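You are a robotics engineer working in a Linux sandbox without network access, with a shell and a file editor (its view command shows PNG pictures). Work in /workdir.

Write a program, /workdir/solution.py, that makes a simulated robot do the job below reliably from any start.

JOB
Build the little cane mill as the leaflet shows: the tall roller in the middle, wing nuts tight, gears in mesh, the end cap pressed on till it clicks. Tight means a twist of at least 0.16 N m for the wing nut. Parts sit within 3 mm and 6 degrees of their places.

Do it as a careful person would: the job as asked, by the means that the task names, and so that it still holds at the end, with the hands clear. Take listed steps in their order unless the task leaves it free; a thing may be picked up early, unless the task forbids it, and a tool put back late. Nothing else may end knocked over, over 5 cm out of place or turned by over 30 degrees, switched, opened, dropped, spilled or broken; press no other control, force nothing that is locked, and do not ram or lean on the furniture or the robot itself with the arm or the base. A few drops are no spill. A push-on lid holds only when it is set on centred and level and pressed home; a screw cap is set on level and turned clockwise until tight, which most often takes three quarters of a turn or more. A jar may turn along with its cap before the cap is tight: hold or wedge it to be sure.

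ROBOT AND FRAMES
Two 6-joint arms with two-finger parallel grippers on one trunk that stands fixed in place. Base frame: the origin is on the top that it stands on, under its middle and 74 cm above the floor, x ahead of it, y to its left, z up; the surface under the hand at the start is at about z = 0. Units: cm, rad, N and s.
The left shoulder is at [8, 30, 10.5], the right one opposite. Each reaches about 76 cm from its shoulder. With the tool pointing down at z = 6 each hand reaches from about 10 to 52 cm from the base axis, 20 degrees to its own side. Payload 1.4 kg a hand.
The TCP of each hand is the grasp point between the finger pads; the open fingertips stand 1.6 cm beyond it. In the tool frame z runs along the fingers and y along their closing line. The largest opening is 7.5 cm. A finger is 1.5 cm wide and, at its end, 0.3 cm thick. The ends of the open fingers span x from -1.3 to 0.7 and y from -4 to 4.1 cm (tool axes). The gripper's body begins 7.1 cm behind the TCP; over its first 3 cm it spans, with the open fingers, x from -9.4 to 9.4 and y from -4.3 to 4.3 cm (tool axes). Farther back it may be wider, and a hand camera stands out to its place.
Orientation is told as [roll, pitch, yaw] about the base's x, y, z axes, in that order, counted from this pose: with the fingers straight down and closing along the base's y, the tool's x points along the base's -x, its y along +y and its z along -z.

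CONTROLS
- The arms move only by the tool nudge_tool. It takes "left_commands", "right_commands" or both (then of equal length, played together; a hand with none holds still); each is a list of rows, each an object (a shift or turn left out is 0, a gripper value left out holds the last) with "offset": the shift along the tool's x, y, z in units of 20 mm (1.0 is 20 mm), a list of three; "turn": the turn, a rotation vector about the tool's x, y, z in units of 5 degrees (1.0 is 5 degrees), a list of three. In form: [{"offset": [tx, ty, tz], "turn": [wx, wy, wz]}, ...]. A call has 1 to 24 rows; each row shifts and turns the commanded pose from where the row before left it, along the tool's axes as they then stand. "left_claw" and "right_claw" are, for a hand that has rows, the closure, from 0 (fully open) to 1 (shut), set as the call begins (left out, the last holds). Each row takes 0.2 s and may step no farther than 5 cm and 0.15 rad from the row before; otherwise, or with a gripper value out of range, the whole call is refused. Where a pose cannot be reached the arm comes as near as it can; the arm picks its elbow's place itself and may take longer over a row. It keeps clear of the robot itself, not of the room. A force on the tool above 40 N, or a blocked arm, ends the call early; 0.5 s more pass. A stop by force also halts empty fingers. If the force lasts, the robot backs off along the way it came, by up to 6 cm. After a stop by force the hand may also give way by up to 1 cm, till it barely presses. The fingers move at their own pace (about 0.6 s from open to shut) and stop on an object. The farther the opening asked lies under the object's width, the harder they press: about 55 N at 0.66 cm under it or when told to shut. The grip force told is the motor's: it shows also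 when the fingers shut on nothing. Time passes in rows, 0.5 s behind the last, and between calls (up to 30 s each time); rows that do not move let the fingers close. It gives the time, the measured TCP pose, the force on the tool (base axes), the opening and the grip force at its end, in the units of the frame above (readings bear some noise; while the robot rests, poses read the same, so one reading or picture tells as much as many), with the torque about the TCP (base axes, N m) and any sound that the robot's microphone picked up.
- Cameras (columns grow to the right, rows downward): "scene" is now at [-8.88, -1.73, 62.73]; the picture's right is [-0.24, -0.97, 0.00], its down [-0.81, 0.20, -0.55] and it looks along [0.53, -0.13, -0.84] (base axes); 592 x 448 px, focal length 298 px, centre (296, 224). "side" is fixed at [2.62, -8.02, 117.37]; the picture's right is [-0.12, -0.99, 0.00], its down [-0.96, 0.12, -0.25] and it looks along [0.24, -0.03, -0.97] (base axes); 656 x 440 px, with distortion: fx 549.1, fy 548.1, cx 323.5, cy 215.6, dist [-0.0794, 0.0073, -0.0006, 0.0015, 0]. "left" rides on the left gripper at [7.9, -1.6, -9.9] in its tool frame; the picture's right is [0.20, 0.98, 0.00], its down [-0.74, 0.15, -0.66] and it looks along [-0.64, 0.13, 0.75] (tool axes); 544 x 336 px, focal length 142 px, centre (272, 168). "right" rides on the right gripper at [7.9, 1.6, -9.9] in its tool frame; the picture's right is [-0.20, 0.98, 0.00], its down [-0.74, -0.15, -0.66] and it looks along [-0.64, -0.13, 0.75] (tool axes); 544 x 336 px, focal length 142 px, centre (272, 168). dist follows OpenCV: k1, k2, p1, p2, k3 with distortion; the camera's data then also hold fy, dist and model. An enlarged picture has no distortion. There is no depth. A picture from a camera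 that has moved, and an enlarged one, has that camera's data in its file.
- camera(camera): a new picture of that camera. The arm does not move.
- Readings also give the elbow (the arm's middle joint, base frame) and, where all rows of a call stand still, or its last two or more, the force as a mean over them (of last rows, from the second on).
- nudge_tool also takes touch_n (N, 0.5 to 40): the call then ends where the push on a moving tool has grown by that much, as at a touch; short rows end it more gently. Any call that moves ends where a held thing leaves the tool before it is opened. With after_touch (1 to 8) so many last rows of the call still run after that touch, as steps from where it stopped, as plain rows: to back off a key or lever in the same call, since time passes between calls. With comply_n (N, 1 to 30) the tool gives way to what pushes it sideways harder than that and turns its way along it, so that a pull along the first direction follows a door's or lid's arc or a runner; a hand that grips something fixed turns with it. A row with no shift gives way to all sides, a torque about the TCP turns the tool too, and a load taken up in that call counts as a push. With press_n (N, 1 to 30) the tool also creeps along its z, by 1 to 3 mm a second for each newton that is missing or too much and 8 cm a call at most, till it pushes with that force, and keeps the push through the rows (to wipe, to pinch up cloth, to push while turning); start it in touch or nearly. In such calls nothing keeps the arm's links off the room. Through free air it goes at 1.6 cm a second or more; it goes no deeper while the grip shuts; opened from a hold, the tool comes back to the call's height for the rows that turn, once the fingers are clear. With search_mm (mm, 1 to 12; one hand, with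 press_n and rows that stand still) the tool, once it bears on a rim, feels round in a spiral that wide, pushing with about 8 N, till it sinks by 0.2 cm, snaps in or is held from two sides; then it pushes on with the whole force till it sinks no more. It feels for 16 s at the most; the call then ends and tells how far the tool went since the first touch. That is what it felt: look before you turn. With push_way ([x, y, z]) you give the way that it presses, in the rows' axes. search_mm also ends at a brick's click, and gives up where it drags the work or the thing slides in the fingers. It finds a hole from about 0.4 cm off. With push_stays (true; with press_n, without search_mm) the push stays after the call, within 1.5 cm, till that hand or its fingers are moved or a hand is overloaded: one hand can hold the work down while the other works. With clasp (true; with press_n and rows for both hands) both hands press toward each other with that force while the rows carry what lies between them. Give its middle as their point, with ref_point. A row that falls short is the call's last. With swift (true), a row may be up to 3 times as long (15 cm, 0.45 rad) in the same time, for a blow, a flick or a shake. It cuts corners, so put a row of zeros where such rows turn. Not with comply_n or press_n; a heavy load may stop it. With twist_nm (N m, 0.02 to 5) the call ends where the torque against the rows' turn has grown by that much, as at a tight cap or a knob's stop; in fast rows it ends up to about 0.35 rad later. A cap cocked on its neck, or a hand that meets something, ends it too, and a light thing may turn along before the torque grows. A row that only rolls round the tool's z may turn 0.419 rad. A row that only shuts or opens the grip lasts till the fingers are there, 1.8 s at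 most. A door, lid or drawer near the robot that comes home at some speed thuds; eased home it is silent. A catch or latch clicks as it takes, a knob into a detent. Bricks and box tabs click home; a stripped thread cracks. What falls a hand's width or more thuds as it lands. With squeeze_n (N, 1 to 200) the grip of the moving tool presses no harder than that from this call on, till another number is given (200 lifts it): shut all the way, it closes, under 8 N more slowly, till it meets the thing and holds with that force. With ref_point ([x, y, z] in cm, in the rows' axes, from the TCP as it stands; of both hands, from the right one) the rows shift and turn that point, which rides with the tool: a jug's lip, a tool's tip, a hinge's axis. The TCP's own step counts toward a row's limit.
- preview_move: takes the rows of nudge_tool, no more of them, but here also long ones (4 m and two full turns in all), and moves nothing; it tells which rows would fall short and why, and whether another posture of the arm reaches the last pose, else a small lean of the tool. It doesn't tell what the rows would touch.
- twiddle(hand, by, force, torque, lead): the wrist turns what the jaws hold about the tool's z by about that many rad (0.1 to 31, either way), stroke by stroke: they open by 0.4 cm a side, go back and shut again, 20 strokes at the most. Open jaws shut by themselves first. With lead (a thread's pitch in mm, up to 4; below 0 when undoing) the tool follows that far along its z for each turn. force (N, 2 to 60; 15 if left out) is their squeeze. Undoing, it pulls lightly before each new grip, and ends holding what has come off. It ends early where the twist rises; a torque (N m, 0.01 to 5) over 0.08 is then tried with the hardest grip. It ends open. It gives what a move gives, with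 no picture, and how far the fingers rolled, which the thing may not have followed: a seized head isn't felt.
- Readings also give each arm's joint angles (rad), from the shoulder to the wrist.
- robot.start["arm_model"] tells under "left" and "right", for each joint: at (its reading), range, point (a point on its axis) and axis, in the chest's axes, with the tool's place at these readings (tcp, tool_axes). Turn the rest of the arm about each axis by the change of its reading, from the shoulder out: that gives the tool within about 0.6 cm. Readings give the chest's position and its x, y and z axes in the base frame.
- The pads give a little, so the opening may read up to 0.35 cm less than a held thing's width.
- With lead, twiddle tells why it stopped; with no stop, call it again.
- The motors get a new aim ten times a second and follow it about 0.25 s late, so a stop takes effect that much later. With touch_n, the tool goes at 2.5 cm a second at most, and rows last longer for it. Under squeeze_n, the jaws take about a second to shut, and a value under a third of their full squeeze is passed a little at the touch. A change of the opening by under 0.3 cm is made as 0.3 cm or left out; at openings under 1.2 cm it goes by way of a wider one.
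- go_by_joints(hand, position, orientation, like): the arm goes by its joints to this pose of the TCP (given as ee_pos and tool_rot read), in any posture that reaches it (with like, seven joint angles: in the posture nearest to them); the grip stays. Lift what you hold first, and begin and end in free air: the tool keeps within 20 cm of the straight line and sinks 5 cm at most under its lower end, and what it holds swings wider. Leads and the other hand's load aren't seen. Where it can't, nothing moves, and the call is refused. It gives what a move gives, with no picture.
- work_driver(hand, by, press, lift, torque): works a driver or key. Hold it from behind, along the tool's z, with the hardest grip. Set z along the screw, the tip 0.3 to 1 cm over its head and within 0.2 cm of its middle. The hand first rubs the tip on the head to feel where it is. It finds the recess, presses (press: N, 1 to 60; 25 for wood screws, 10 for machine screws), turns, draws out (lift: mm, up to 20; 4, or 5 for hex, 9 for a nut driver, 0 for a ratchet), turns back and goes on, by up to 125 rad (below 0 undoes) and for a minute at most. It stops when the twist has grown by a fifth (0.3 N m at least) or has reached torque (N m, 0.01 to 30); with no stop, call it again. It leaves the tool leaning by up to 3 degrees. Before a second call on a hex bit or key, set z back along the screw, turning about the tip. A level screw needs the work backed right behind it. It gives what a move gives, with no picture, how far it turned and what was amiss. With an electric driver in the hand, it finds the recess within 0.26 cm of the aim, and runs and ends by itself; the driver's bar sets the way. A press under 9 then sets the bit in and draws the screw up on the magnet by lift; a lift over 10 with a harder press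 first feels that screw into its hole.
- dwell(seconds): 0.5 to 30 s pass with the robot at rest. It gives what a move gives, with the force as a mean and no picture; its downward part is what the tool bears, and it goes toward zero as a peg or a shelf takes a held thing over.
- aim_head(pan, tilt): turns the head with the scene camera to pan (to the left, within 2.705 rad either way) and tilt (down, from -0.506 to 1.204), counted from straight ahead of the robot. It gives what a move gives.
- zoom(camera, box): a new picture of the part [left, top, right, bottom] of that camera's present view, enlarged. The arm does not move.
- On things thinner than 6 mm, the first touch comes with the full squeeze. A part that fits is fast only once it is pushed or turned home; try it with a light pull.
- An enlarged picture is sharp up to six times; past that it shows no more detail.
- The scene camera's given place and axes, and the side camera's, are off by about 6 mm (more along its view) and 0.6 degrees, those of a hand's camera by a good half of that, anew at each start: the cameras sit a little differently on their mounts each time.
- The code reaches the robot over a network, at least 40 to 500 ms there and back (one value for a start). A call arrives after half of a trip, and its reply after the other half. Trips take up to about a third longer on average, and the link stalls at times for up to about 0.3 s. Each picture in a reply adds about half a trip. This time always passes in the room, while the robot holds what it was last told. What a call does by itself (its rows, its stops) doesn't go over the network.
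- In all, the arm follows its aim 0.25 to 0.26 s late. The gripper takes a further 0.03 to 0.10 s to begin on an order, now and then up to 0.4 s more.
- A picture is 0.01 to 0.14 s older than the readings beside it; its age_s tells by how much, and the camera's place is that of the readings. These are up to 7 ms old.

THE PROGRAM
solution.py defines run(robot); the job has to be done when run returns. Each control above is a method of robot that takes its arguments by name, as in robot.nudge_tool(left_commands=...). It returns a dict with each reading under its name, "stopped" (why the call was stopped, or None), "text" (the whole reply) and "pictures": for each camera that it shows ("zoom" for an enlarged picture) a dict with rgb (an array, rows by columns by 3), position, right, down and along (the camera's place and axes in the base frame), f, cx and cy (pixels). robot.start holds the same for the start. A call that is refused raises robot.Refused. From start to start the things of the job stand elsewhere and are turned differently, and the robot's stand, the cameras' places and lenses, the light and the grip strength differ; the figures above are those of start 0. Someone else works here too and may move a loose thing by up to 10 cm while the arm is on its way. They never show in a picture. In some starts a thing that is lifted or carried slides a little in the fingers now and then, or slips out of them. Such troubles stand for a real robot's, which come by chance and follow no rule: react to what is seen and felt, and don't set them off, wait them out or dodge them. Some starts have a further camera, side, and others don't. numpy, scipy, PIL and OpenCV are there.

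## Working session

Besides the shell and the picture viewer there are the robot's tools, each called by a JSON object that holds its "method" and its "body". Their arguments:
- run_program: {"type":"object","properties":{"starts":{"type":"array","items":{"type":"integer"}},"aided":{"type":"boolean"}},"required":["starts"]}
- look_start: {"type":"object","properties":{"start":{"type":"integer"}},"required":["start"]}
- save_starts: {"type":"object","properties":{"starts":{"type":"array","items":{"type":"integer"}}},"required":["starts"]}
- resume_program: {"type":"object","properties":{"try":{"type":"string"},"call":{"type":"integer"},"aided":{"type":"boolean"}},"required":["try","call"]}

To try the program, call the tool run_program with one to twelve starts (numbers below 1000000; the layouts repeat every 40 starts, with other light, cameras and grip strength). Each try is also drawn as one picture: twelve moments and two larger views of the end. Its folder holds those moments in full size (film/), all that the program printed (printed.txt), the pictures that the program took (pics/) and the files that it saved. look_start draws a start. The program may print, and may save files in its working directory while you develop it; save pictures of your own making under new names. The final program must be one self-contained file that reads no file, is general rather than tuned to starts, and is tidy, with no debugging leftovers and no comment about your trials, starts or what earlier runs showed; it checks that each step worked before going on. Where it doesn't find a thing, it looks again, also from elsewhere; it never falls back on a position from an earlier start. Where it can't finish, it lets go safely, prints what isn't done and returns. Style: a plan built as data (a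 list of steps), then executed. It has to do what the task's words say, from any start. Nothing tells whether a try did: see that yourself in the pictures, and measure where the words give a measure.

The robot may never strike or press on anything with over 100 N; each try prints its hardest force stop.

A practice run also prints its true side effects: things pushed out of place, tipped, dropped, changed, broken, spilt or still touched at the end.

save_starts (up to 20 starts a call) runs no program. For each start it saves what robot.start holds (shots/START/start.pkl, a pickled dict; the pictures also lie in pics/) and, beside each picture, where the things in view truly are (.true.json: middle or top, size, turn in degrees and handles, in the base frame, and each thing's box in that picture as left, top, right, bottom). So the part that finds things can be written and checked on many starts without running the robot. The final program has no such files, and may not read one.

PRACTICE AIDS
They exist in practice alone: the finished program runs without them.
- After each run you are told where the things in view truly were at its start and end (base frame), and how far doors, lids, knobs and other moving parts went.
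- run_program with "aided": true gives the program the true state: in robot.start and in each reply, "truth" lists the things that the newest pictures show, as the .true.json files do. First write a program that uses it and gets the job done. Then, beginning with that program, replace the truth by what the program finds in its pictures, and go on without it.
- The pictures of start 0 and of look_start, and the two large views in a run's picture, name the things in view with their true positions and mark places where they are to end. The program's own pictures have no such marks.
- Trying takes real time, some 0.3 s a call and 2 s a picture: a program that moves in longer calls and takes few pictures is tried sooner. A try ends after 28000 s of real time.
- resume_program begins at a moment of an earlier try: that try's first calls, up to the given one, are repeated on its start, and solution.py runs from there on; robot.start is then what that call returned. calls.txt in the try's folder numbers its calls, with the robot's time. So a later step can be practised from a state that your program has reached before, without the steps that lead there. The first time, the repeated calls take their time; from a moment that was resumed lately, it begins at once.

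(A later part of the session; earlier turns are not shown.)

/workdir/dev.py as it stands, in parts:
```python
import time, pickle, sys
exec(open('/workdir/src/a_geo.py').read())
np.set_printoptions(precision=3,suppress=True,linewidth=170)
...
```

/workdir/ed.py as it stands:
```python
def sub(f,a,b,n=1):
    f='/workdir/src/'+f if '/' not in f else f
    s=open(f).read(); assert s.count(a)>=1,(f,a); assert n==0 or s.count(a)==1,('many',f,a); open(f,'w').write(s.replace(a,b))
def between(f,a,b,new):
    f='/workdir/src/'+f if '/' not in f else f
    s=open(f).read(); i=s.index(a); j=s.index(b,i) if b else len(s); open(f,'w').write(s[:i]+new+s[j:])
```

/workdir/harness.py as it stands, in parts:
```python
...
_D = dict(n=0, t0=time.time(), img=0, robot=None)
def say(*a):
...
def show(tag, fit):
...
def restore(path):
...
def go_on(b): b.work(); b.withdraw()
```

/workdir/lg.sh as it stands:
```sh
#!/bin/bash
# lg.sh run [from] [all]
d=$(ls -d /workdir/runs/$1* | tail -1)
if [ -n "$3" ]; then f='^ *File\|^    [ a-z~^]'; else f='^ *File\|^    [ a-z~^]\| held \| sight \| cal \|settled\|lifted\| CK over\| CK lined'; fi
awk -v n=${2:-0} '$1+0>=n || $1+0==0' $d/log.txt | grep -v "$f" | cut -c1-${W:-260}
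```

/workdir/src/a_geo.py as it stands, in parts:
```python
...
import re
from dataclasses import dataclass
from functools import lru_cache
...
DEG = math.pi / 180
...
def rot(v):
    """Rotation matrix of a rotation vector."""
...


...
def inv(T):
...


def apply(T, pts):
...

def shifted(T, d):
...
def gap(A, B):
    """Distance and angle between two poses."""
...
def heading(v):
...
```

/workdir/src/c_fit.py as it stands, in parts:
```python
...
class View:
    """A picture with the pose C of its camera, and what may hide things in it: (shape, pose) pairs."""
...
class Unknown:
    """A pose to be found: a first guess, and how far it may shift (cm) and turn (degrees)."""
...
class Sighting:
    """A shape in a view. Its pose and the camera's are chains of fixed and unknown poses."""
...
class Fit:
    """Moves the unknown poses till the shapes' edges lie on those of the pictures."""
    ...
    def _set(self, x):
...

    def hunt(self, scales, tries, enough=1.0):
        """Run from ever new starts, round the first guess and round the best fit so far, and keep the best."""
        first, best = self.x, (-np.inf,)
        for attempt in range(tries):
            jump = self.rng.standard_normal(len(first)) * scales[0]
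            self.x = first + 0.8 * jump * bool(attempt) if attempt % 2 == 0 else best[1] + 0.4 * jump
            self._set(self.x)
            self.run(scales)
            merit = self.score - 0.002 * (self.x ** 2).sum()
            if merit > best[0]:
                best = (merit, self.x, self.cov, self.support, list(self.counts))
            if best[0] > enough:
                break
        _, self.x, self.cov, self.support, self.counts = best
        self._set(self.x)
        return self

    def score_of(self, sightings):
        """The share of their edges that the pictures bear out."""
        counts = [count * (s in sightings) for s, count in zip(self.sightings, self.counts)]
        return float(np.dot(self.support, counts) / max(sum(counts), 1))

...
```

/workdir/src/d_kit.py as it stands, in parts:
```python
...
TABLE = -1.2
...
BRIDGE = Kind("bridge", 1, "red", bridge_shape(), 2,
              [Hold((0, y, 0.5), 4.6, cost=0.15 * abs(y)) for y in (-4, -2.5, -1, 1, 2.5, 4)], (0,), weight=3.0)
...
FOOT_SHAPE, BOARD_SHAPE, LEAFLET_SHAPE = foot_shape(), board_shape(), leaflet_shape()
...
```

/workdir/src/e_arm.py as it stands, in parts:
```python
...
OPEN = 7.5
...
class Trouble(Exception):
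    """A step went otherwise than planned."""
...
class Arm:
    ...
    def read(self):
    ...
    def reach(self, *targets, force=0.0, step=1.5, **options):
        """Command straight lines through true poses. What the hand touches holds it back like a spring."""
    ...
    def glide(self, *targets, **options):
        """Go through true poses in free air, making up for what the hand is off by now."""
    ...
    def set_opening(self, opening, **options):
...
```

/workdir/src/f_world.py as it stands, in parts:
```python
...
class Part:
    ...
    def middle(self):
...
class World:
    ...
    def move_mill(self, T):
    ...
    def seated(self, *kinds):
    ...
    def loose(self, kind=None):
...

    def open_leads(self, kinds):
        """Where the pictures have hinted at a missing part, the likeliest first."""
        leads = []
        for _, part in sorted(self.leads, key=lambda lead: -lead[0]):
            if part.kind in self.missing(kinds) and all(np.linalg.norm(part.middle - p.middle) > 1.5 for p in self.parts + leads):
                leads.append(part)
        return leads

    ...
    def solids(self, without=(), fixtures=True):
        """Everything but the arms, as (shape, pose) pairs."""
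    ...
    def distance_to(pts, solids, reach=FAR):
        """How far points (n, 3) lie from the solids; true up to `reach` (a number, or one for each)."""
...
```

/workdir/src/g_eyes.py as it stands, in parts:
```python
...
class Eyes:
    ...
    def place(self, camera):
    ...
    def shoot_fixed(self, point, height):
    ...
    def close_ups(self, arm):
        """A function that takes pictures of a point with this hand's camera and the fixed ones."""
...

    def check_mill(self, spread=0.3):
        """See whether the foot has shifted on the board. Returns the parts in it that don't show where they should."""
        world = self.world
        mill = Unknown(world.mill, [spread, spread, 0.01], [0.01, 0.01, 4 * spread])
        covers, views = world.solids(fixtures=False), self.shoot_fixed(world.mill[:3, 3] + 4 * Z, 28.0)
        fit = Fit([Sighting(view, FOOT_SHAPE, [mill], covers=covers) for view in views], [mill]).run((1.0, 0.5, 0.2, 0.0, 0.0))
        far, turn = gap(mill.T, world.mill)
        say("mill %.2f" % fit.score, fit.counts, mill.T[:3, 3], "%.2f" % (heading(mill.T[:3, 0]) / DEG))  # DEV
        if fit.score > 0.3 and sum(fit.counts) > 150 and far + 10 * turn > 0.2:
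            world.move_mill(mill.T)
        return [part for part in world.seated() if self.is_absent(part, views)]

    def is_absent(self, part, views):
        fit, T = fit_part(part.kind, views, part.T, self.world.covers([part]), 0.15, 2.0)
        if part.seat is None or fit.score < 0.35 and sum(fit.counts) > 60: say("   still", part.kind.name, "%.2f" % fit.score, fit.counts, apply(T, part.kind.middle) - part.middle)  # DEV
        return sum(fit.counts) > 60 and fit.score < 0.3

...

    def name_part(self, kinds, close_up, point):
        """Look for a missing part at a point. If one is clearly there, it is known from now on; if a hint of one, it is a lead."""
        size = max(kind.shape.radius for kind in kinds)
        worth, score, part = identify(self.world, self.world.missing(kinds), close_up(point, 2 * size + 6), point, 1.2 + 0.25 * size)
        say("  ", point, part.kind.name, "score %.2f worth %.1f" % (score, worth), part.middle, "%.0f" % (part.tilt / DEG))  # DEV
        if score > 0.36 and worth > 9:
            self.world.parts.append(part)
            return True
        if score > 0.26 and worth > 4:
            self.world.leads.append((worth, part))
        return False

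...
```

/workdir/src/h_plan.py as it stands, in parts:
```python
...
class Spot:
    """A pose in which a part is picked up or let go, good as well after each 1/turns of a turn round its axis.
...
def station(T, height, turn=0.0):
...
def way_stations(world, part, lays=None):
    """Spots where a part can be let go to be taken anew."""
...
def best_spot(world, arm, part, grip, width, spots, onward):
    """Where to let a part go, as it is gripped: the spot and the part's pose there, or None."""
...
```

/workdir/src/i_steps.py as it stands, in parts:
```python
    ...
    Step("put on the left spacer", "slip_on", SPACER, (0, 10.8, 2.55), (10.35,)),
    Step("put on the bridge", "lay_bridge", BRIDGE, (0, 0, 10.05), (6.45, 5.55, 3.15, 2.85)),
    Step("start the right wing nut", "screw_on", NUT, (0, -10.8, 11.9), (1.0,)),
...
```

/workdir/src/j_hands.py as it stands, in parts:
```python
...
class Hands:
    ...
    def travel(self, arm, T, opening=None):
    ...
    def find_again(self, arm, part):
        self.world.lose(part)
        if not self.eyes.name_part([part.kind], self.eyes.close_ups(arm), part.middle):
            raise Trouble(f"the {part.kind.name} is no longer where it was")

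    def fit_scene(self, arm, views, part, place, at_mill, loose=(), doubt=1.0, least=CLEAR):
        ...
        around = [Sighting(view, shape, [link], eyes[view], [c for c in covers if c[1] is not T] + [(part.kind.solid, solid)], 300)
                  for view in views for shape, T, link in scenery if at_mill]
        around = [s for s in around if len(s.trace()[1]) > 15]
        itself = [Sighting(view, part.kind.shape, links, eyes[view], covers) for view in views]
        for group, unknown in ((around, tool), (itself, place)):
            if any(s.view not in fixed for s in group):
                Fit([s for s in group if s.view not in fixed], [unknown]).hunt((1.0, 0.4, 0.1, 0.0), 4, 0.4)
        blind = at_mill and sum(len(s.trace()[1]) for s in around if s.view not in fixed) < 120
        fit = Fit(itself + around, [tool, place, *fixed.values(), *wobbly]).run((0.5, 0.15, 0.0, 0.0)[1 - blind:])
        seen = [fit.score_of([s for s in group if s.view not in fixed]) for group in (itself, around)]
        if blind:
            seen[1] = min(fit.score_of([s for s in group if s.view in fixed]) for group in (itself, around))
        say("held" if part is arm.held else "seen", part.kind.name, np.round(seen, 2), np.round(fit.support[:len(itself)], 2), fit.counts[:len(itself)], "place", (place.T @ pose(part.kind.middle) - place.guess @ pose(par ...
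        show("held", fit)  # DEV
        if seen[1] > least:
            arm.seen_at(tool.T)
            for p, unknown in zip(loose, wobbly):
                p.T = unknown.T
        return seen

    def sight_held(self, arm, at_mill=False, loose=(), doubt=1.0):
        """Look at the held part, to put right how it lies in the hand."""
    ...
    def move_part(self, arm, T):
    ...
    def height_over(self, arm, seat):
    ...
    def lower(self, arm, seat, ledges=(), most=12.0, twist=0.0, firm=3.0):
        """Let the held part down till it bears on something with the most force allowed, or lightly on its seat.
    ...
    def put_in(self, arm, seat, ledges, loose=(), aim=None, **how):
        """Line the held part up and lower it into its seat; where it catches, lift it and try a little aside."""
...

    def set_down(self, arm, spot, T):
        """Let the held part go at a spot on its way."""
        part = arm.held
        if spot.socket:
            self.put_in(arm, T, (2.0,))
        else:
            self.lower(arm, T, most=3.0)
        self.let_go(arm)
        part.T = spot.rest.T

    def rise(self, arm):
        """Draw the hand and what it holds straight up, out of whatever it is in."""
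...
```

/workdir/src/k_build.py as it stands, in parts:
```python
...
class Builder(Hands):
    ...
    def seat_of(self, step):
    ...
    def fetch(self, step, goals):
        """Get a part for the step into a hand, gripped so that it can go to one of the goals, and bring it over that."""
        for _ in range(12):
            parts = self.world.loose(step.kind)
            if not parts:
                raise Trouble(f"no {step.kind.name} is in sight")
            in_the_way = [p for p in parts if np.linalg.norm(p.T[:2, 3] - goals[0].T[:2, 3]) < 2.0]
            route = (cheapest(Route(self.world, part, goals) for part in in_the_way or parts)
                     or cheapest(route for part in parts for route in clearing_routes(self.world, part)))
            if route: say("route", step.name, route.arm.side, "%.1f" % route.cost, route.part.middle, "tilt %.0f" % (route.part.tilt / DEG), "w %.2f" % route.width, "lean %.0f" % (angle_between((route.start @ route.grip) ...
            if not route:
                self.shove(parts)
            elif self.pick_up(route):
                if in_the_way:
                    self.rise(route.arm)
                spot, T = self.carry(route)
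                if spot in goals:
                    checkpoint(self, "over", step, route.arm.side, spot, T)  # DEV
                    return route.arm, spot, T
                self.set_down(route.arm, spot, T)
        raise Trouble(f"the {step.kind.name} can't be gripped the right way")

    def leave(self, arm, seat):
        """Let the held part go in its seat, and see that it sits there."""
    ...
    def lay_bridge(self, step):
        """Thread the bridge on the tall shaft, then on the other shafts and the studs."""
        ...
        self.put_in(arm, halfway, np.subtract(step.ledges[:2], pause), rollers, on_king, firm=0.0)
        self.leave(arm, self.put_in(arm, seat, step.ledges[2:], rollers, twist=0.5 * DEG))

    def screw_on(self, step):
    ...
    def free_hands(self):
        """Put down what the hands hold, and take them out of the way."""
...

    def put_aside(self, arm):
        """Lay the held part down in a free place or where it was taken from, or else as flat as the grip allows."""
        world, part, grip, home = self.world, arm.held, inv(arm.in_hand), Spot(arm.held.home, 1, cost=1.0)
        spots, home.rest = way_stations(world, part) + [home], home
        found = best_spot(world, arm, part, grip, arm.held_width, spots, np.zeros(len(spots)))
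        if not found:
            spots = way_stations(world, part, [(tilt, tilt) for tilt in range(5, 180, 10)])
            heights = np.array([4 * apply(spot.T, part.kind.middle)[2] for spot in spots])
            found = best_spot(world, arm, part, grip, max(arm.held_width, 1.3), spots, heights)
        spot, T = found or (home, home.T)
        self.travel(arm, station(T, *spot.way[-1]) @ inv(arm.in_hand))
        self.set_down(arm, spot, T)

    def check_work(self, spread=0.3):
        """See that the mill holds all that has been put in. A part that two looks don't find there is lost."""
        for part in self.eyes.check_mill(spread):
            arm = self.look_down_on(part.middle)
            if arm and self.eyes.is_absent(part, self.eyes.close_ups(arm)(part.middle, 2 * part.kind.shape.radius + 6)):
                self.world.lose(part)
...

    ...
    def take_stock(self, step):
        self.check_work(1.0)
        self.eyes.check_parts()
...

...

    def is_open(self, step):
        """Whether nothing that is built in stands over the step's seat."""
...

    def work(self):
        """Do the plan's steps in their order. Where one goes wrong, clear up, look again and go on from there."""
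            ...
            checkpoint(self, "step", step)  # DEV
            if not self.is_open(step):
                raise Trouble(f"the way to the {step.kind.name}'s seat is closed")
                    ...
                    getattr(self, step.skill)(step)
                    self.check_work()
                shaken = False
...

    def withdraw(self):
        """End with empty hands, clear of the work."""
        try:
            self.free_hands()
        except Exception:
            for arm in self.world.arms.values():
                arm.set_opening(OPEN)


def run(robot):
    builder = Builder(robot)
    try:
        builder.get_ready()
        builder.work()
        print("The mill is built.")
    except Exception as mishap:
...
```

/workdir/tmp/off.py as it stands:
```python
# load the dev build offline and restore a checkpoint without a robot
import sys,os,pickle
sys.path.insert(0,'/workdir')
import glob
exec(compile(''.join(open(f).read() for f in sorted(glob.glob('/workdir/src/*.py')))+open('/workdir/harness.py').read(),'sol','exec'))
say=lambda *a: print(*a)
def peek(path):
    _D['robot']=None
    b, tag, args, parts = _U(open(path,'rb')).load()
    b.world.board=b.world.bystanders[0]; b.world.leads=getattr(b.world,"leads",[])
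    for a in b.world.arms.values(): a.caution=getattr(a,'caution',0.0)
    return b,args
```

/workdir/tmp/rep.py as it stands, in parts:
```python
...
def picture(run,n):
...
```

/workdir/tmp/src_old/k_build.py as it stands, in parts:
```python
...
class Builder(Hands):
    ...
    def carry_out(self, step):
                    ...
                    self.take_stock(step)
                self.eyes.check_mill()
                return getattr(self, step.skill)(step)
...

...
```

```bash
cd /workdir && python3 - <<'E'
from ed import *
sub('src/j_hands.py', '''    def set_down(self, arm, spot, T):''', '''    def ease_down(self, arm, seat, shoulder, loose):
        """Work the held part down over a shoulder in small circles, till it is seen to lie on its seat."""
        for attempt in range(6):
            heights = shoulder + np.linspace(0.35, -0.45, 16)
            asides = [0.3 * rot(Z * (2.1 * i + attempt)) @ X for i in range(len(heights))]
            arm.reach(*[shifted(seat, Z * height + aside) @ inv(arm.in_hand) for height, aside in zip(heights, asides)], step=0.6)
            self.lower(arm, seat, most=3.0)
            self.sight_held(arm, True, loose, 0.5)
            say("  eased", (inv(seat) @ arm.held.T)[:3, 3], "%.1f" % (arm.held.tilt / DEG))  # DEV
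            if self.height_over(arm, seat) < 0.3 and arm.held.tilt < 1.7 * DEG:
                return
            self.move_part(arm, shifted(seat, Z * (shoulder + 0.5)))
        raise Trouble(f"the {arm.held.kind.name} doesn't go down")

    def set_down(self, arm, spot, T):''')
sub('src/k_build.py', '''        self.leave(arm, self.put_in(arm, seat, step.ledges[2:], rollers, twist=0.5 * DEG))
''', '''        threaded = step.ledges[4] + 0.5
        self.put_in(arm, station(seat, threaded), np.subtract(step.ledges[2:4], threaded), rollers, most=6.0, twist=0.5 * DEG, firm=0.0)
        self.ease_down(arm, seat, step.ledges[4], rollers)
        self.leave(arm, seat)
''')
sub('src/i_steps.py', "(6.45, 5.55, 3.15, 2.85)", "(6.45, 5.55, 3.15, 2.85, 1.0)")
E
W=200 ./lg.sh 044_start173 644 all | awk '$1+0<830' | grep -v "still \|CK "
```

```text
 644 1503 held bridge [0.62 0.53] [0.59 0.64 0.74 0.75] [124, 292, 450, 183] place [ 0.01  0.   -0.01] [-0.03 -0.02  0.06] tool [-0.   -0.01  0.03] 0.2
 644 1504   off [-0.02  0.08  0.35] [-0.31  0.21  0.37]
 645 1508    down 0 [-0.06 -0.    2.64] [ 0.18 -0.13 -0.1 ] [-2.9, 0.1, -4.9] 
 646 1513    down 0 [-0.03 -0.01  1.36] [ 0.18 -0.13 -0.1 ] [1.3, -0.6, -1.8] 
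 647 1518    down 0 [-0.06  0.15  0.45] [ 0.8  -0.5  -0.02] [1.0, -1.0, 9.1] 
 648 1523    down 0 [-0.05  0.08  0.41] [ 0.8  -0.6  -0.19] [0.9, -1.4, 15.5] 
 649 1530    down 3 [-0.07  0.1   0.45] [ 0.75 -0.39 -0.08] [0.5, -0.9, 9.2] 
 650 1535    down 6 [-0.06  0.07  0.41] [ 0.58 -0.24 -0.05] [-2.0, -1.4, 10.7] 
 651 1540    down 9 [-0.07  0.01  0.36] [ 0.46 -0.39 -0.07] [0.2, -0.3, 19.3] 
 652 1546    down 12 [-0.09  0.    0.26] [ 0.4  -0.39 -0.07] [-2.3, -1.0, 19.3] 
 654 1559 opened [-0.22 -0.01 -0.15] [ 0.48 -0.56 -0.28]
 658 1562 seen bridge [0.63 0.51] [0.63 0.7  0.74] [282, 450, 207] place [0.   0.05 0.52] [-2.54 -0.   -0.35] tool [0.04 0.04 0.04] 0.1
 659 1563 TRUE [([32.5, -22.0, 12.3], -90.0, 3)]
 659 1563 TROUBLE the bridge doesn't sit right 
 663 1569 mill 0.60 [222, 224] [-0.04  0.02 -0.  ] -0.02
 679 1579 route put on the bridge left 4.6 [ 0.    0.05 11.07] tilt 3 w 4.60 lean 42 [0.   2.92 0.37]
 685 1588 sight bridge [0.68 0.69 0.69] [260, 447, 334] part [-0.01  0.01 -0.  ] tool [0.01 0.03 0.18]
 688 1590 at grip None [ 0.04 -0.01 -0.02] open 6.47/6.40 [4.0, -6.2, 1.2]
 689 1596 gripped 4.58 of 4.60 57.2 [0.2, 0.0, 0.8]
 690 1602 lifted [-3.1, 6.9, -5.9] 4.58 [-0.12 -0.01  3.61] [-0.13 -1.04  1.19 -0.96 -0.12 -0.06]
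 696 1608 held bridge [0.58 0.  ] [0.58 0.77 0.77] [263, 428, 360] place [-0.22 -0.02 -0.02] [-0.18  0.25 -0.01] tool [-0.13  0.17 -0.16] 0.3
 700 1611 held bridge [0.59 0.  ] [0.59 0.77 0.77] [262, 431, 358] place [-0.  0. -0.] [-0.   -0.01 -0.  ] tool [-0.09  0.09 -0.27] 0.5
 704 1615 held bridge [0.57 0.46] [0.59 0.55 0.76 0.77] [208, 299, 431, 357] place [0.01 0.01 0.01] [0.07 0.01 0.06] tool [-0.09  0.09 -0.24] 0.4
 704 1615   off [-0.05  0.16  0.49] [ 1.15  0.24 -0.07]
 711 1621 held bridge [0.57 0.52] [0.59 0.55 0.75 0.76] [207, 299, 416, 359] place [-0.    0.01  0.  ] [-0.01  0.03  0.03] tool [ 0.01 -0.01  0.06] 0.0
 711 1621   off [-0.04  0.01  0.01] [0.23 0.21 0.11]
 712 1623    down 0 [0.02 0.01 2.26] [0.12 0.22 0.11] [2.7, -4.5, -0.3] 
 713 1624    down 0 [-0.01 -0.    1.42] [0.24 0.21 0.11] [-1.8, 2.1, -5.2] 
 714 1625    down 0 [ 0.04 -0.03  0.24] [0.12 0.13 0.14] [2.1, -3.3, -1.0] 
 718 1628 held bridge [0.61 0.33] [0.6  0.61 0.75 0.74] [145, 237, 407, 359] place [ 0. -0. -0.] [ 0.02 -0.03 -0.02] tool [ 0.03 -0.06  0.02] 0.0
 718 1629 held bridge [0.58 0.41] [0.57 0.58 0.74 0.74] [145, 236, 407, 358] place [0.   0.06 0.01] [0.02 0.   0.31] tool [-0.03 -0.05  0.06] 0.4
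 718 1629   off [-0.07 -0.07  0.84] [ 0.14 -0.1   0.14]
 723 1636 held bridge [0.56 0.32] [0.54 0.57 0.7  0.72] [161, 251, 410, 359] place [ 0.   -0.07 -0.  ] [ 0.02 -0.09 -0.34] tool [-0.03  0.03  0.05] 0.4
 723 1637 held bridge [0.51 0.36] [0.46 0.54 0.21 0.2 ] [173, 263, 391, 360] place [ 0.   -0.05 -0.  ] [ 0.01 -0.03 -0.26] tool [-0.06 -0.56  1.03] 0.6
 723 1637   off [-0.12 -0.6   1.38] [-0.13 -0.57 -0.12]
 730 1657 held bridge [0.59 0.2 ] [0.57 0.59 0.21 0.23] [147, 237, 402, 357] place [0.   0.01 0.  ] [0.06 0.03 0.07] tool [-0.03  0.26  0.06] 0.2
 730 1658 held bridge [0.53 0.35] [0.49 0.55 0.06 0.03] [168, 259, 402, 360] place [-0.   -0.02 -0.  ] [ 0.06  0.02 -0.13] tool [-0.11 -0.56  0.94] 1.3
 730 1658   off [-0.14 -0.85  1.41] [-1.64 -0.1   0.49]
 737 1689 held bridge [0.59 0.18] [0.54 0.63 0.07 0.04] [127, 214, 413, 359] place [0.02 0.04 0.04] [ 1.08 -0.11  0.46] tool [-0.08 -0.04  0.06] 0.1
 737 1690 held bridge [0.53 0.35] [0.47 0.58 0.08 0.03] [168, 255, 393, 360] place [0.02 0.05 0.04] [ 1.09 -0.12  0.54] tool [-0.12 -0.28  0.92] 1.2
 737 1690   off [-0.04 -0.84  1.61] [-1.1  -0.04  1.5 ]
 744 1720 held bridge [0.62 0.26] [0.69 0.59 0.08 0.05] [101, 192, 401, 362] place [-0.22  0.18 -0.16] [ 0.62 -0.69  2.09] tool [ 0.01  0.06 -0.1 ] 0.0
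 744 1721 held bridge [0.6  0.29] [0.7  0.54 0.07 0.09] [152, 242, 380, 354] place [-0.21 -0.   -0.16] [ 0.64 -0.67  0.43] tool [0.01 0.39 0.38] 1.2
 744 1722 held bridge [0.59 0.29] [0.68 0.53 0.09 0.07] [120, 215, 414, 374] place [-0.22 -0.03 -0.16] [ 0.61 -0.72  4.48] tool [-0.06  0.29 -0.1 ] 1.1
 744 1724 held bridge [0.24 0.15] [0.24 0.24 0.09 0.11] [101, 213, 337, 312] place [-0.18 -0.1   0.11] [-2.67 -4.19 -3.28] tool [ 0.66  0.31 -0.66] 1.3
 744 1725 held bridge [0.5  0.08] [0.6  0.44 0.06 0.09] [212, 312, 353, 327] place [ 0.24 -0.31  0.54] [18.68  0.6  -8.97] tool [0.2  0.03 0.51] 1.2
 744 1726 held bridge [0.12 0.18] [0.07 0.16 0.06 0.06] [53, 84, 136, 201] place [0.62 0.55 0.2 ] [7.29 2.53 3.47] tool [ 0.66  0.26 -0.42] 1.1
 744 1728 held bridge [0.14 0.08] [0.11 0.15 0.09 0.06] [61, 190, 407, 367] place [ 0.19 -0.09  0.53] [ 0.19  3.79 -1.45] tool [ 0.27  0.1  -1.17] 0.3
 744 1729 held bridge [0.17 0.17] [0.1  0.2  0.09 0.06] [30, 66, 50, 118] place [ 0.14  0.5  -0.19] [ 4.41  0.77 11.01] tool [ 0.65  0.34 -0.37] 0.5
 744 1731 held bridge [0.15 0.25] [0.1  0.18 0.07 0.08] [62, 103, 371, 350] place [ 0.22 -0.08  0.65] [ 6.64 -0.19 -1.64] tool [ 0.25 -0.51 -0.89] 0.4
 744 1732 held bridge [0.62 0.26] [0.69 0.59 0.08 0.05] [101, 192, 401, 362] place [-0.22  0.18 -0.16] [ 0.62 -0.69  2.09] tool [ 0.01  0.06 -0.1 ] 0.0
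 744 1732   off [ 0.13 -0.52  0.94] [-1.45 -1.09  1.54]
 751 1798 held bridge [0.67 0.27] [0.73 0.64 0.07 0.06] [105, 199, 404, 368] place [0.05 0.09 0.08] [ 0.35 -0.02  1.63] tool [-0.02 -0.12  0.17] 0.3
 751 1799 held bridge [0.67 0.31] [0.73 0.63 0.06 0.07] [134, 227, 382, 354] place [0.03 0.01 0.1 ] [ 0.33 -0.    1.27] tool [0.07 0.24 0.79] 1.9
 751 1800 held bridge [0.57 0.29] [0.65 0.52 0.1  0.26] [206, 300, 401, 356] place [ 0.03 -0.37  0.1 ] [ 0.33  0.01 -0.72] tool [-0.49  0.9   0.53] 1.1
 751 1801 held bridge [0.55 0.18] [0.69 0.52 0.05 0.19] [26, 117, 450, 380] place [-1.21 -0.37 -1.33] [-17.63   0.68  -0.8 ] tool [-0.06 -0.58 -1.72] 0.6
 751 1802 held bridge [0.54 0.32] [0.68 0.45 0.18 0.48] [193, 280, 450, 396] place [ 0.34 -0.13  0.94] [18.33 -0.55 -1.65] tool [-0.87  0.28 -0.39] 1.7
 751 1804 held bridge [0.31 0.27] [0.25 0.35 0.11 0.09] [22, 29, 243, 227] place [ 0.05 -0.17 -0.07] [0.37 1.32 6.84] tool [-0.02 -0.4  -1.61] 0.8
 751 1805 held bridge [0.09 0.09] [0.06 0.11 0.11 0.06] [79, 141, 391, 345] place [ 0.05 -0.28  0.19] [-4.18  3.56 -3.63] tool [ 0.14 -0.29  0.17] 0.9
 751 1806 held bridge [0.49 0.28] [0.5  0.49 0.06 0.11] [8, 18, 142, 153] place [ 0.13 -0.12  0.04] [ 4.97 -6.82  3.02] tool [-0.02 -0.35 -1.72] 0.6
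 751 1807 held bridge [0.15 0.51] [0.06 0.19 0.08 0.07] [45, 129, 397, 325] place [-0.16 -0.63 -0.13] [-0.34 -1.08 -6.37] tool [-0.13  0.44 -1.73] 1.0
 751 1808 held bridge [0.7  0.41] [0.73 0.69 0.23 0.27] [75, 169, 438, 366] place [ 0.02 -0.1   0.1 ] [ 0.33 -0.    0.72] tool [ 0.19  0.11 -0.19] 0.8
 751 1808   off [-0.05  0.17 -1.26] [-1.48 -0.1  -0.21]
 755 1873    down 0 [0.03 0.23 2.88] [-0.21  0.14 -0.38] [-1.9, -25.9, -1.0] 
 756 1880    down 3 [0.06 0.32 2.8 ] [ 0.19  0.09 -0.46] [-8.4, -17.3, -6.6] 
 757 1887    down 6 [0.05 0.38 2.58] [-0.1   0.01 -0.14] [-3.2, -26.4, 0.7] 
 758 1893    down 6 [0.08 0.41 2.46] [-0.1   0.05 -0.01] [-4.9, -25.3, 0.6] 
 759 1899    down 6 [0.1  0.44 2.35] [ 0.01 -0.04  0.07] [-7.5, -21.6, -1.3] 
 760 1905    down 6 [0.08 0.46 2.33] [-0.21  0.29 -0.03] [-4.7, -24.3, -0.7] 
 761 1912    down 9 [0.07 0.51 2.12] [-0.09  0.12  0.25] [-3.6, -24.1, 4.1] 
 762 1918    down 9 [0.07 0.55 1.92] [-0.26  0.48  0.1 ] [-5.0, -23.0, 4.4] 
 763 1923    down 9 [0.07 0.57 1.85] [-0.21  0.44  0.09] [-4.7, -23.3, 4.3] 
 764 1930    down 12 [0.07 0.63 1.64] [-0.22  0.13  0.13] [-6.6, -21.8, 5.2] 
 765 1935    down 12 [0.05 0.65 1.6 ] [-0.38  0.41  0.01] [-5.5, -21.6, 7.3] 
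 770 1958 held bridge [0.57 0.15] [0.52 0.61 0.28 0.26] [156, 249, 450, 375] place [-0.1  -0.04  0.18] [-3.85  0.64 -1.41] tool [ 0.06  0.15 -0.3 ] 0.5
 770 1960 held bridge [0.47 0.19] [0.41 0.51 0.28 0.38] [198, 291, 450, 385] place [-0.1  -0.04  0.18] [-3.84  0.65 -1.44] tool [-0.46  0.25  0.47] 1.6
 770 1961 held bridge [0.48 0.3 ] [0.54 0.43 0.1  0.07] [210, 295, 393, 395] place [-0.22  1.16 -0.16] [-1.4  19.13 11.39] tool [-0.1  -0.79  0.08] 1.7
 770 1963 held bridge [0.18 0.15] [0.13 0.2  0.08 0.15] [65, 163, 397, 352] place [-0.5   0.26 -0.24] [-7.42  4.44 -3.93] tool [ 0.09  0.16 -1.05] 0.9
 770 1964 held bridge [0.59 0.12] [0.54 0.62 0.68 0.74] [151, 244, 450, 372] place [ 0.23 -0.04  1.04] [14.14 -0.19 -1.47] tool [ 0.23  0.1  -0.76] 1.7
 770 1965 held bridge [0.1  0.15] [0.09 0.11 0.08 0.08] [61, 85, 211, 214] place [-0.08  0.05  0.22] [ 1.92 -0.9   6.38] tool [ 0.12  0.3  -0.06] 1.2
 770 1967 held bridge [0.07 0.09] [0.06 0.08 0.11 0.07] [115, 184, 387, 377] place [ 0.06 -0.08  0.03] [-0.15 -0.63  1.22] tool [ 0.42 -0.08 -0.07] 0.5
 770 1968 held bridge [0.13 0.16] [0.13 0.13 0.12 0.13] [32, 49, 113, 114] place [-0.08  0.05  0.18] [ 2.   -6.13  3.82] tool [ 0.16  0.17 -0.46] 1.2
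 770 1969 held bridge [0.1  0.08] [0.06 0.12 0.07 0.09] [81, 159, 365, 399] place [ 0.04  0.37 -0.01] [1.25 2.83 3.24] tool [-0.35 -0.84 -0.44] 0.4
 770 1971 held bridge [0.57 0.15] [0.52 0.61 0.28 0.26] [156, 249, 450, 375] place [-0.1  -0.04  0.18] [-3.85  0.64 -1.41] tool [ 0.06  0.15 -0.3 ] 0.5
 770 1971 TROUBLE the bridge in the hand can't be made out 
 776 2066    down 0 [ 0.07 -0.56  3.31] [-2.24 -0.29 -0.34] [0.9, 1.2, 13.6] 
 777 2071    down 3 [ 0.02 -0.36  3.28] [-1.23  0.48 -0.57] [-2.4, 5.6, 6.2] 
 779 2082 opened [-0.26  0.02 -0.17] [ 0.1  -0.59 -0.53]
 784 2089 mill 0.30 [450, 347] [-0.06  1.4   0.  ] -3.06
 789 2098 TROUBLE the king roller is no longer in its place 
 793 2104 mill 0.28 [450, 398] [-0.06  1.4   0.  ] -3.06
 798 2110 TROUBLE the side roller is no longer in its place 
 801 2114 mill 0.27 [450, 422] [-0.06  1.4   0.  ] -3.08
 806 2120 TROUBLE the bush is no longer in its place 
 809 2125 mill 0.26 [450, 450] [-0.06  1.4   0.  ] -3.06
 815 2132 TROUBLE the side roller is no longer in its place 
 819 2137 mill 0.25 [450, 450] [-0.07  1.39  0.  ] -3.07
 825 2144 TROUBLE the bush is no longer in its place 
 829 2149 mill 0.25 [450, 450] [-0.07  1.39 -0.  ] -3.07
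<run_path>.Trouble: no bush is in sight
```

```bash
cd /workdir && cat tmp/rep.py; ls runs/044_start173/ck | tr '\n' ' '; sed -n '778,790p' runs/044_start173/calls.txt | cut -c1-200; grep -a "CK" runs/044_start173/log.txt | tail -12
```

```text
# helpers to replay saved pictures
import json
def picture(run,n):
    calls=[int(l.split()[0]) for l in open(run+'/calls.txt') if l.split()[-1]=='zoom']
    pics=sorted(glob.glob(run+'/pics/*_zoom.png'),key=lambda f:int(os.path.basename(f).split('_')[0])); f=pics[calls.index(n)]
    p=json.load(open(f[:-3]+'json')); p['rgb']=cv2.imread(f)[...,::-1].copy(); return p
def put_arm(arm,p,opening=7.5):
    T=camera_pose(p)@inv(arm.drawn_mount)
    arm.link.last=dict(arm.link.last); arm.link.last[arm.side+'_ee_pos']=T[:3,3]
    arm.link.last[arm.side+'_tool_rot']=Rotation.from_matrix(T[:3,:3]@TOOL_DOWN.T).as_euler('xyz'); arm.link.last[arm.side+'_grip_width']=opening
def cal_calls(run,side):
    return sorted({int(l.split()[0]) for l in open(run+'/log.txt') if ' cal '+side in l})
0079.pkl 0118.pkl 0128.pkl 0183.pkl 0202.pkl 0212.pkl 0224.pkl 0244.pkl 0253.pkl 0265.pkl 0289.pkl 0306.pkl 0319.pkl 0341.pkl 0350.pkl 0363.pkl 0387.pkl 0396.pkl 0409.pkl 0463.pkl 0472.pkl 0486.pkl 0505.pkl 0514.pkl 0533.pkl 0554.pkl 0565.pkl 0584.pkl 0603.pkl 0613.pkl 0625.pkl 0644.pkl 0659.pkl 0679.pkl 0700.pkl 0711.pkl 0754.pkl 0770.pkl 0789.pkl 0798.pkl 0806.pkl 0815.pkl 0825.pkl 0834.pkl 0843.pkl 0853.pkl 1315.pkl 2142.pkl 2782.pkl 3398.pkl 4018.pkl 778 926.1 s nudge_tool
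779 928.4 s nudge_tool
780 929.9 s nudge_tool
781 935.4 s nudge_tool
782 938.5 s nudge_tool
783 938.6 s zoom
784 938.8 s zoom
785 944.9 s nudge_tool
786 947.8 s nudge_tool
787 947.9 s zoom
788 948.2 s zoom
789 948.4 s zoom
790 953.9 s nudge_tool
 825 2144 CK step put in the right bush
 834 2154 CK step put in the right bush
 843 2165 CK step put in the right bush
 853 2177 CK step put in the middle bush
1315 2919 CK step put in the middle bush
2142 4251 CK step put in the middle bush
2142 4251 CK step put in the middle bush
2782 5415 CK step put in the middle bush
2782 5415 CK step put in the middle bush
3398 6496 CK step put in the middle bush
3398 6496 CK step put in the middle bush
4018 7584 CK step put in the middle bush
```

```bash
cd /workdir && export OMP_NUM_THREADS=1 OPENBLAS_NUM_THREADS=1 && cat > tmp/cm.py <<'E'
exec(open('tmp/off.py').read()); exec(open('tmp/rep.py').read())
run='runs/044_start173'; b,_=peek(run+'/ck/0770.pkl'); b2,_=peek(run+'/ck/0789.pkl'); w=b.world
for s,a in w.arms.items(): a.held=None; a.link.last=b2.link.last
print([(p.kind.name,p.middle.round(1)) for p in b2.world.loose() if p.kind is BRIDGE])
w.loose(BRIDGE)[0].T=b2.world.loose(BRIDGE)[0].T if b2.world.loose(BRIDGE) else w.loose(BRIDGE)[0].T
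views=[View(picture(run,n),b.eyes.place(c),c,[]) for n,c in zip((783,784),b.eyes.fixes)]
os.chdir('tmp')
for it in range(3):
    mill = Unknown(w.mill, [1,1, 0.01], [0.01, 0.01, 4]); covers=w.solids(fixtures=False)
    fit = Fit([Sighting(view, FOOT_SHAPE, [mill], covers=covers) for view in views], [mill]).run((1.0, 0.5, 0.2, 0.0, 0.0))
    print(fit.score,fit.support,fit.counts,mill.T[:3,3],heading(mill.T[:3,0])/DEG); w.move_mill(mill.T); _D['n']=it; show('cm',fit)
E
python3 tmp/cm.py; tail -3 runs/044_start173/calls.txt; ls runs/044_start173
```

```text
[('bridge', array([-0. ,  0.1, 11.1]))]
0.29890579333805545 [np.float64(0.26748073086266183), np.float64(0.33965875620239877)] [450, 347] [-0.06  1.4   0.  ] -3.061935794070992
0.4746683088784217 [np.float64(0.44449684364366915), np.float64(0.5002719825636899)] [213, 251] [-0.07  1.4   0.  ] -3.1013494863641404
0.47490205533502194 [np.float64(0.4457064167674584), np.float64(0.4994634655585278)] [212, 252] [-0.07  1.4   0.  ] -3.1021592348127722
4017 4269.2 s zoom
4018 4269.4 s zoom
4019 4277.4 s nudge_tool
calls.txt
ck
dbg
film
film.png
log.txt
moves.txt
pics
printed.txt
solution.py
```

View /workdir/tmp/dbg/0002_cm.jpg

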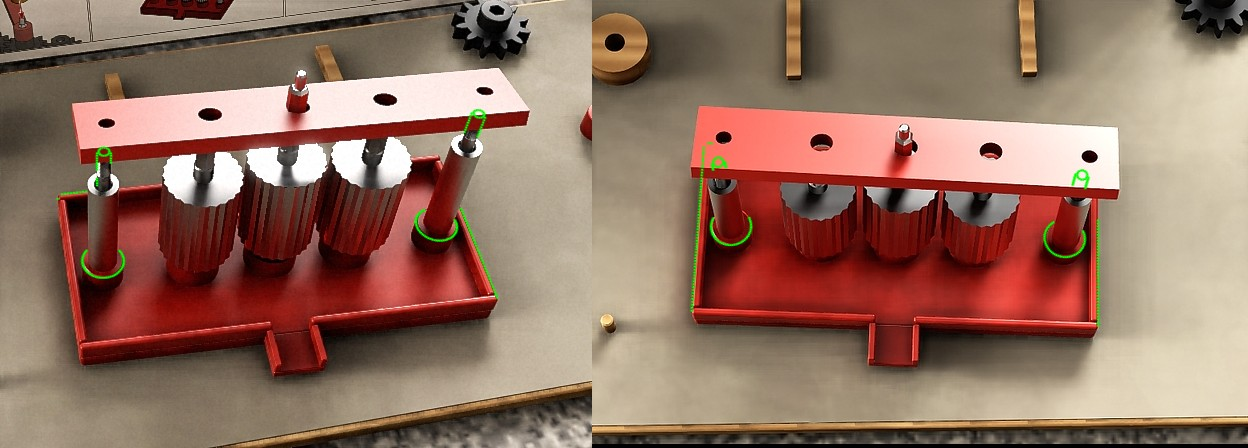

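```bash
cd /workdir && python3 - <<'E'
from ed import *
between('src/c_fit.py', "    def hunt(self", "    def score_of(", '''    def best_of(self, starts, scales, enough=1.0):
        """Run from each of some starts, till one turns out well enough, and keep the best."""
        self.best = (-np.inf,)
        for self.x in starts:
            self._set(self.x)
            merit = self.run(scales).score - 0.002 * (self.x ** 2).sum()
            if merit > self.best[0]:
                self.best = (merit, self.x, self.cov, self.support, list(self.counts))
            if merit > enough:
                break
        _, self.x, self.cov, self.support, self.counts = self.best
        self._set(self.x)
        return self

    def hunt(self, scales, tries, enough=1.0):
        """Run from ever new starts, round the first guess and round the best fit so far."""
        def starts(first):
            for attempt in range(tries):
                jump = self.rng.standard_normal(len(first)) * scales[0]
                yield first + 0.8 * jump * bool(attempt) if attempt % 2 == 0 else self.best[1] + 0.4 * jump

        return self.best_of(starts(self.x), scales, enough)

''')
sub('src/j_hands.py', '''        fit = Fit(itself + around, [tool, place, *fixed.values(), *wobbly]).run((0.5, 0.15, 0.0, 0.0)[1 - blind:])
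        seen = [fit.score_of([s for s in group if s.view not in fixed]) for group in (itself, around)]
        if blind:
            seen[1] = min(fit.score_of([s for s in group if s.view in fixed]) for group in (itself, around))
''', '''        fit = Fit(itself + around, [tool, place, *fixed.values(), *wobbly])
        fit.best_of([fit.x, np.r_[np.zeros(6), fit.x[6:]]][:1 + at_mill], (0.5, 0.15, 0.0, 0.0)[1 - blind:], 0.48)
        seen, afar = ([fit.score_of([s for s in group if (s.view in fixed) == far]) for group in (itself, around)] for far in (False, True))
        if blind:
            seen[1] = min(afar)
        elif sum(count for s, count in zip(itself, fit.counts) if s.view in fixed) > 150:
            seen[1] = max(seen[1], min(seen[0], *afar) - 0.1)
''')
between('src/g_eyes.py', "    def check_mill(self", "    def is_absent(", '''    def _follow_foot(self, views, spread):
        """Move the mill to where its foot shows. Returns how clearly it does."""
        world = self.world
        for doubt in (spread, 0.3):
            mill, covers = Unknown(world.mill, [doubt, doubt, 0.01], [0.01, 0.01, 4 * doubt]), world.solids(fixtures=False)
            fit = Fit([Sighting(view, FOOT_SHAPE, [mill], covers=covers) for view in views], [mill]).run((1.0, 0.5, 0.2, 0.0, 0.0))
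            far, turn = gap(mill.T, world.mill)
            say("mill %.2f" % fit.score, fit.counts, mill.T[:3, 3], "%.2f" % (heading(mill.T[:3, 0]) / DEG))  # DEV
            if far + 10 * turn < 0.2:
                break
            world.move_mill(mill.T)
        return fit.score * (sum(fit.counts) > 150)

    def check_mill(self):
        """See whether the foot has shifted on the board. Returns the topmost parts in it that don't show where they should."""
        world, before = self.world, self.world.mill
        views = self.shoot_fixed(before[:3, 3] + 4 * Z, 28.0)
        for spread in (0.3, 1.0, 2.5):
            if self._follow_foot(views, spread) > 0.35 + 0.03 * spread:
                break
            world.move_mill(before)
        return [part for part in world.seated() if world.is_open(part.seat, part.kind, world.parts) and self.is_absent(part, views)]

''')
sub('src/f_world.py', '''    def open_leads(self, kinds):''', '''    def is_open(self, seat, kind, parts):
        """Whether none of these parts stands over the seat of a part of that kind."""
        over = [(p.kind.solid, p.T) for p in parts if p.T[2, 3] > seat[2, 3] + 0.1 and p.kind is not kind]
        return self.distance_to(seat[:3, 3] + np.outer(np.arange(0, 18, 0.5), Z), over).min() > 0.3

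    def open_leads(self, kinds):''')
between('src/k_build.py', "    def is_open(self, step):", "    def work(self):", "")
sub('src/k_build.py', "if not self.is_open(step):", "if not self.world.is_open(self.seat_of(step), step.kind, self.world.seated()):")
sub('src/k_build.py', "def check_work(self, spread=0.3):", "def check_work(self):")
sub('src/k_build.py', "self.eyes.check_mill(spread)", "self.eyes.check_mill()")
sub('src/k_build.py', "self.check_work(1.0)", "self.check_work()")
sub('src/k_build.py', '''                if in_the_way:
                    self.rise(route.arm)
''', '''                if in_the_way:
                    route.part.home = None
                    self.rise(route.arm)
''')
between('src/k_build.py', "    def put_aside(self, arm):", "    def check_work(", '''    def put_aside(self, arm):
        """Lay the held part down in a free place or where it was taken from, or else as flat as the grip allows."""
        world, part, grip = self.world, arm.held, inv(arm.in_hand)
        spots = way_stations(world, part)
        if part.home is not None:
            spots.append(Spot(part.home, 1, rest=Spot(part.home, 1), cost=1.0))
        found = best_spot(world, arm, part, grip, arm.held_width, spots, np.zeros(len(spots)))
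        if not found:
            spots = way_stations(world, part, [(tilt, tilt) for tilt in range(5, 180, 10)])
            heights = np.array([4 * apply(spot.T, part.kind.middle)[2] for spot in spots])
            found = best_spot(world, arm, part, grip, max(arm.held_width, 1.3), spots, heights)
        if not found:
            raise Trouble(f"the {part.kind.name} can't be laid down")
        spot, T = found
        self.travel(arm, station(T, *spot.way[-1]) @ grip)
        self.set_down(arm, spot, T)

''')
between('src/k_build.py', "    def withdraw(self):", "def run(robot):", '''    def withdraw(self):
        """End with empty hands, clear of the work; at the worst, set down what they hold right below them."""
        try:
            self.free_hands()
        except Exception:
            for arm in self.world.arms.values():
                with suppress(Trouble):
                    T = arm.tool
                    if arm.held:
                        arm.glide(shifted(T, Z * (TABLE - T[2, 3])), step=0.6, touch_n=8)
                    arm.set_opening(min(arm.opening + 1.0, OPEN))
                    arm.glide(shifted(T, 4 * Z), touch_n=8)


''')
sub('src/a_geo.py', "from dataclasses import", "from contextlib import suppress\nfrom dataclasses import")
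sub('src/j_hands.py', '''        if not self.eyes.name_part([part.kind], self.eyes.close_ups(arm), part.middle):''', '''        if not self.eyes.name_part([part.kind], self.eyes.close_ups(arm), part.middle, 6.0):''')
sub('src/g_eyes.py', "def name_part(self, kinds, close_up, point):", "def name_part(self, kinds, close_up, point, enough=9.0):")
sub('src/g_eyes.py', "if score > 0.36 and worth > 9:", "if score > 0.36 and worth > enough:")
E
python3 build.py dev; echo "" > exp/x.py; cat > exp/go.py <<'E'
def experiment(robot):
    b, args = restore(open('/workdir/exp/ck.txt').read().split()[0]); go_on(b)
E
grep -n "is_open\|def distance_to" src/*.py
```

```text
2925 lines
src/f_world.py:61:    def is_open(self, seat, kind, parts):
src/f_world.py:98:    def distance_to(pts, solids, reach=FAR):
src/g_eyes.py:248:        return [part for part in world.seated() if world.is_open(part.seat, part.kind, world.parts) and self.is_absent(part, views)]
src/k_build.py:276:            if not self.world.is_open(self.seat_of(step), step.kind, self.world.seated()):
```

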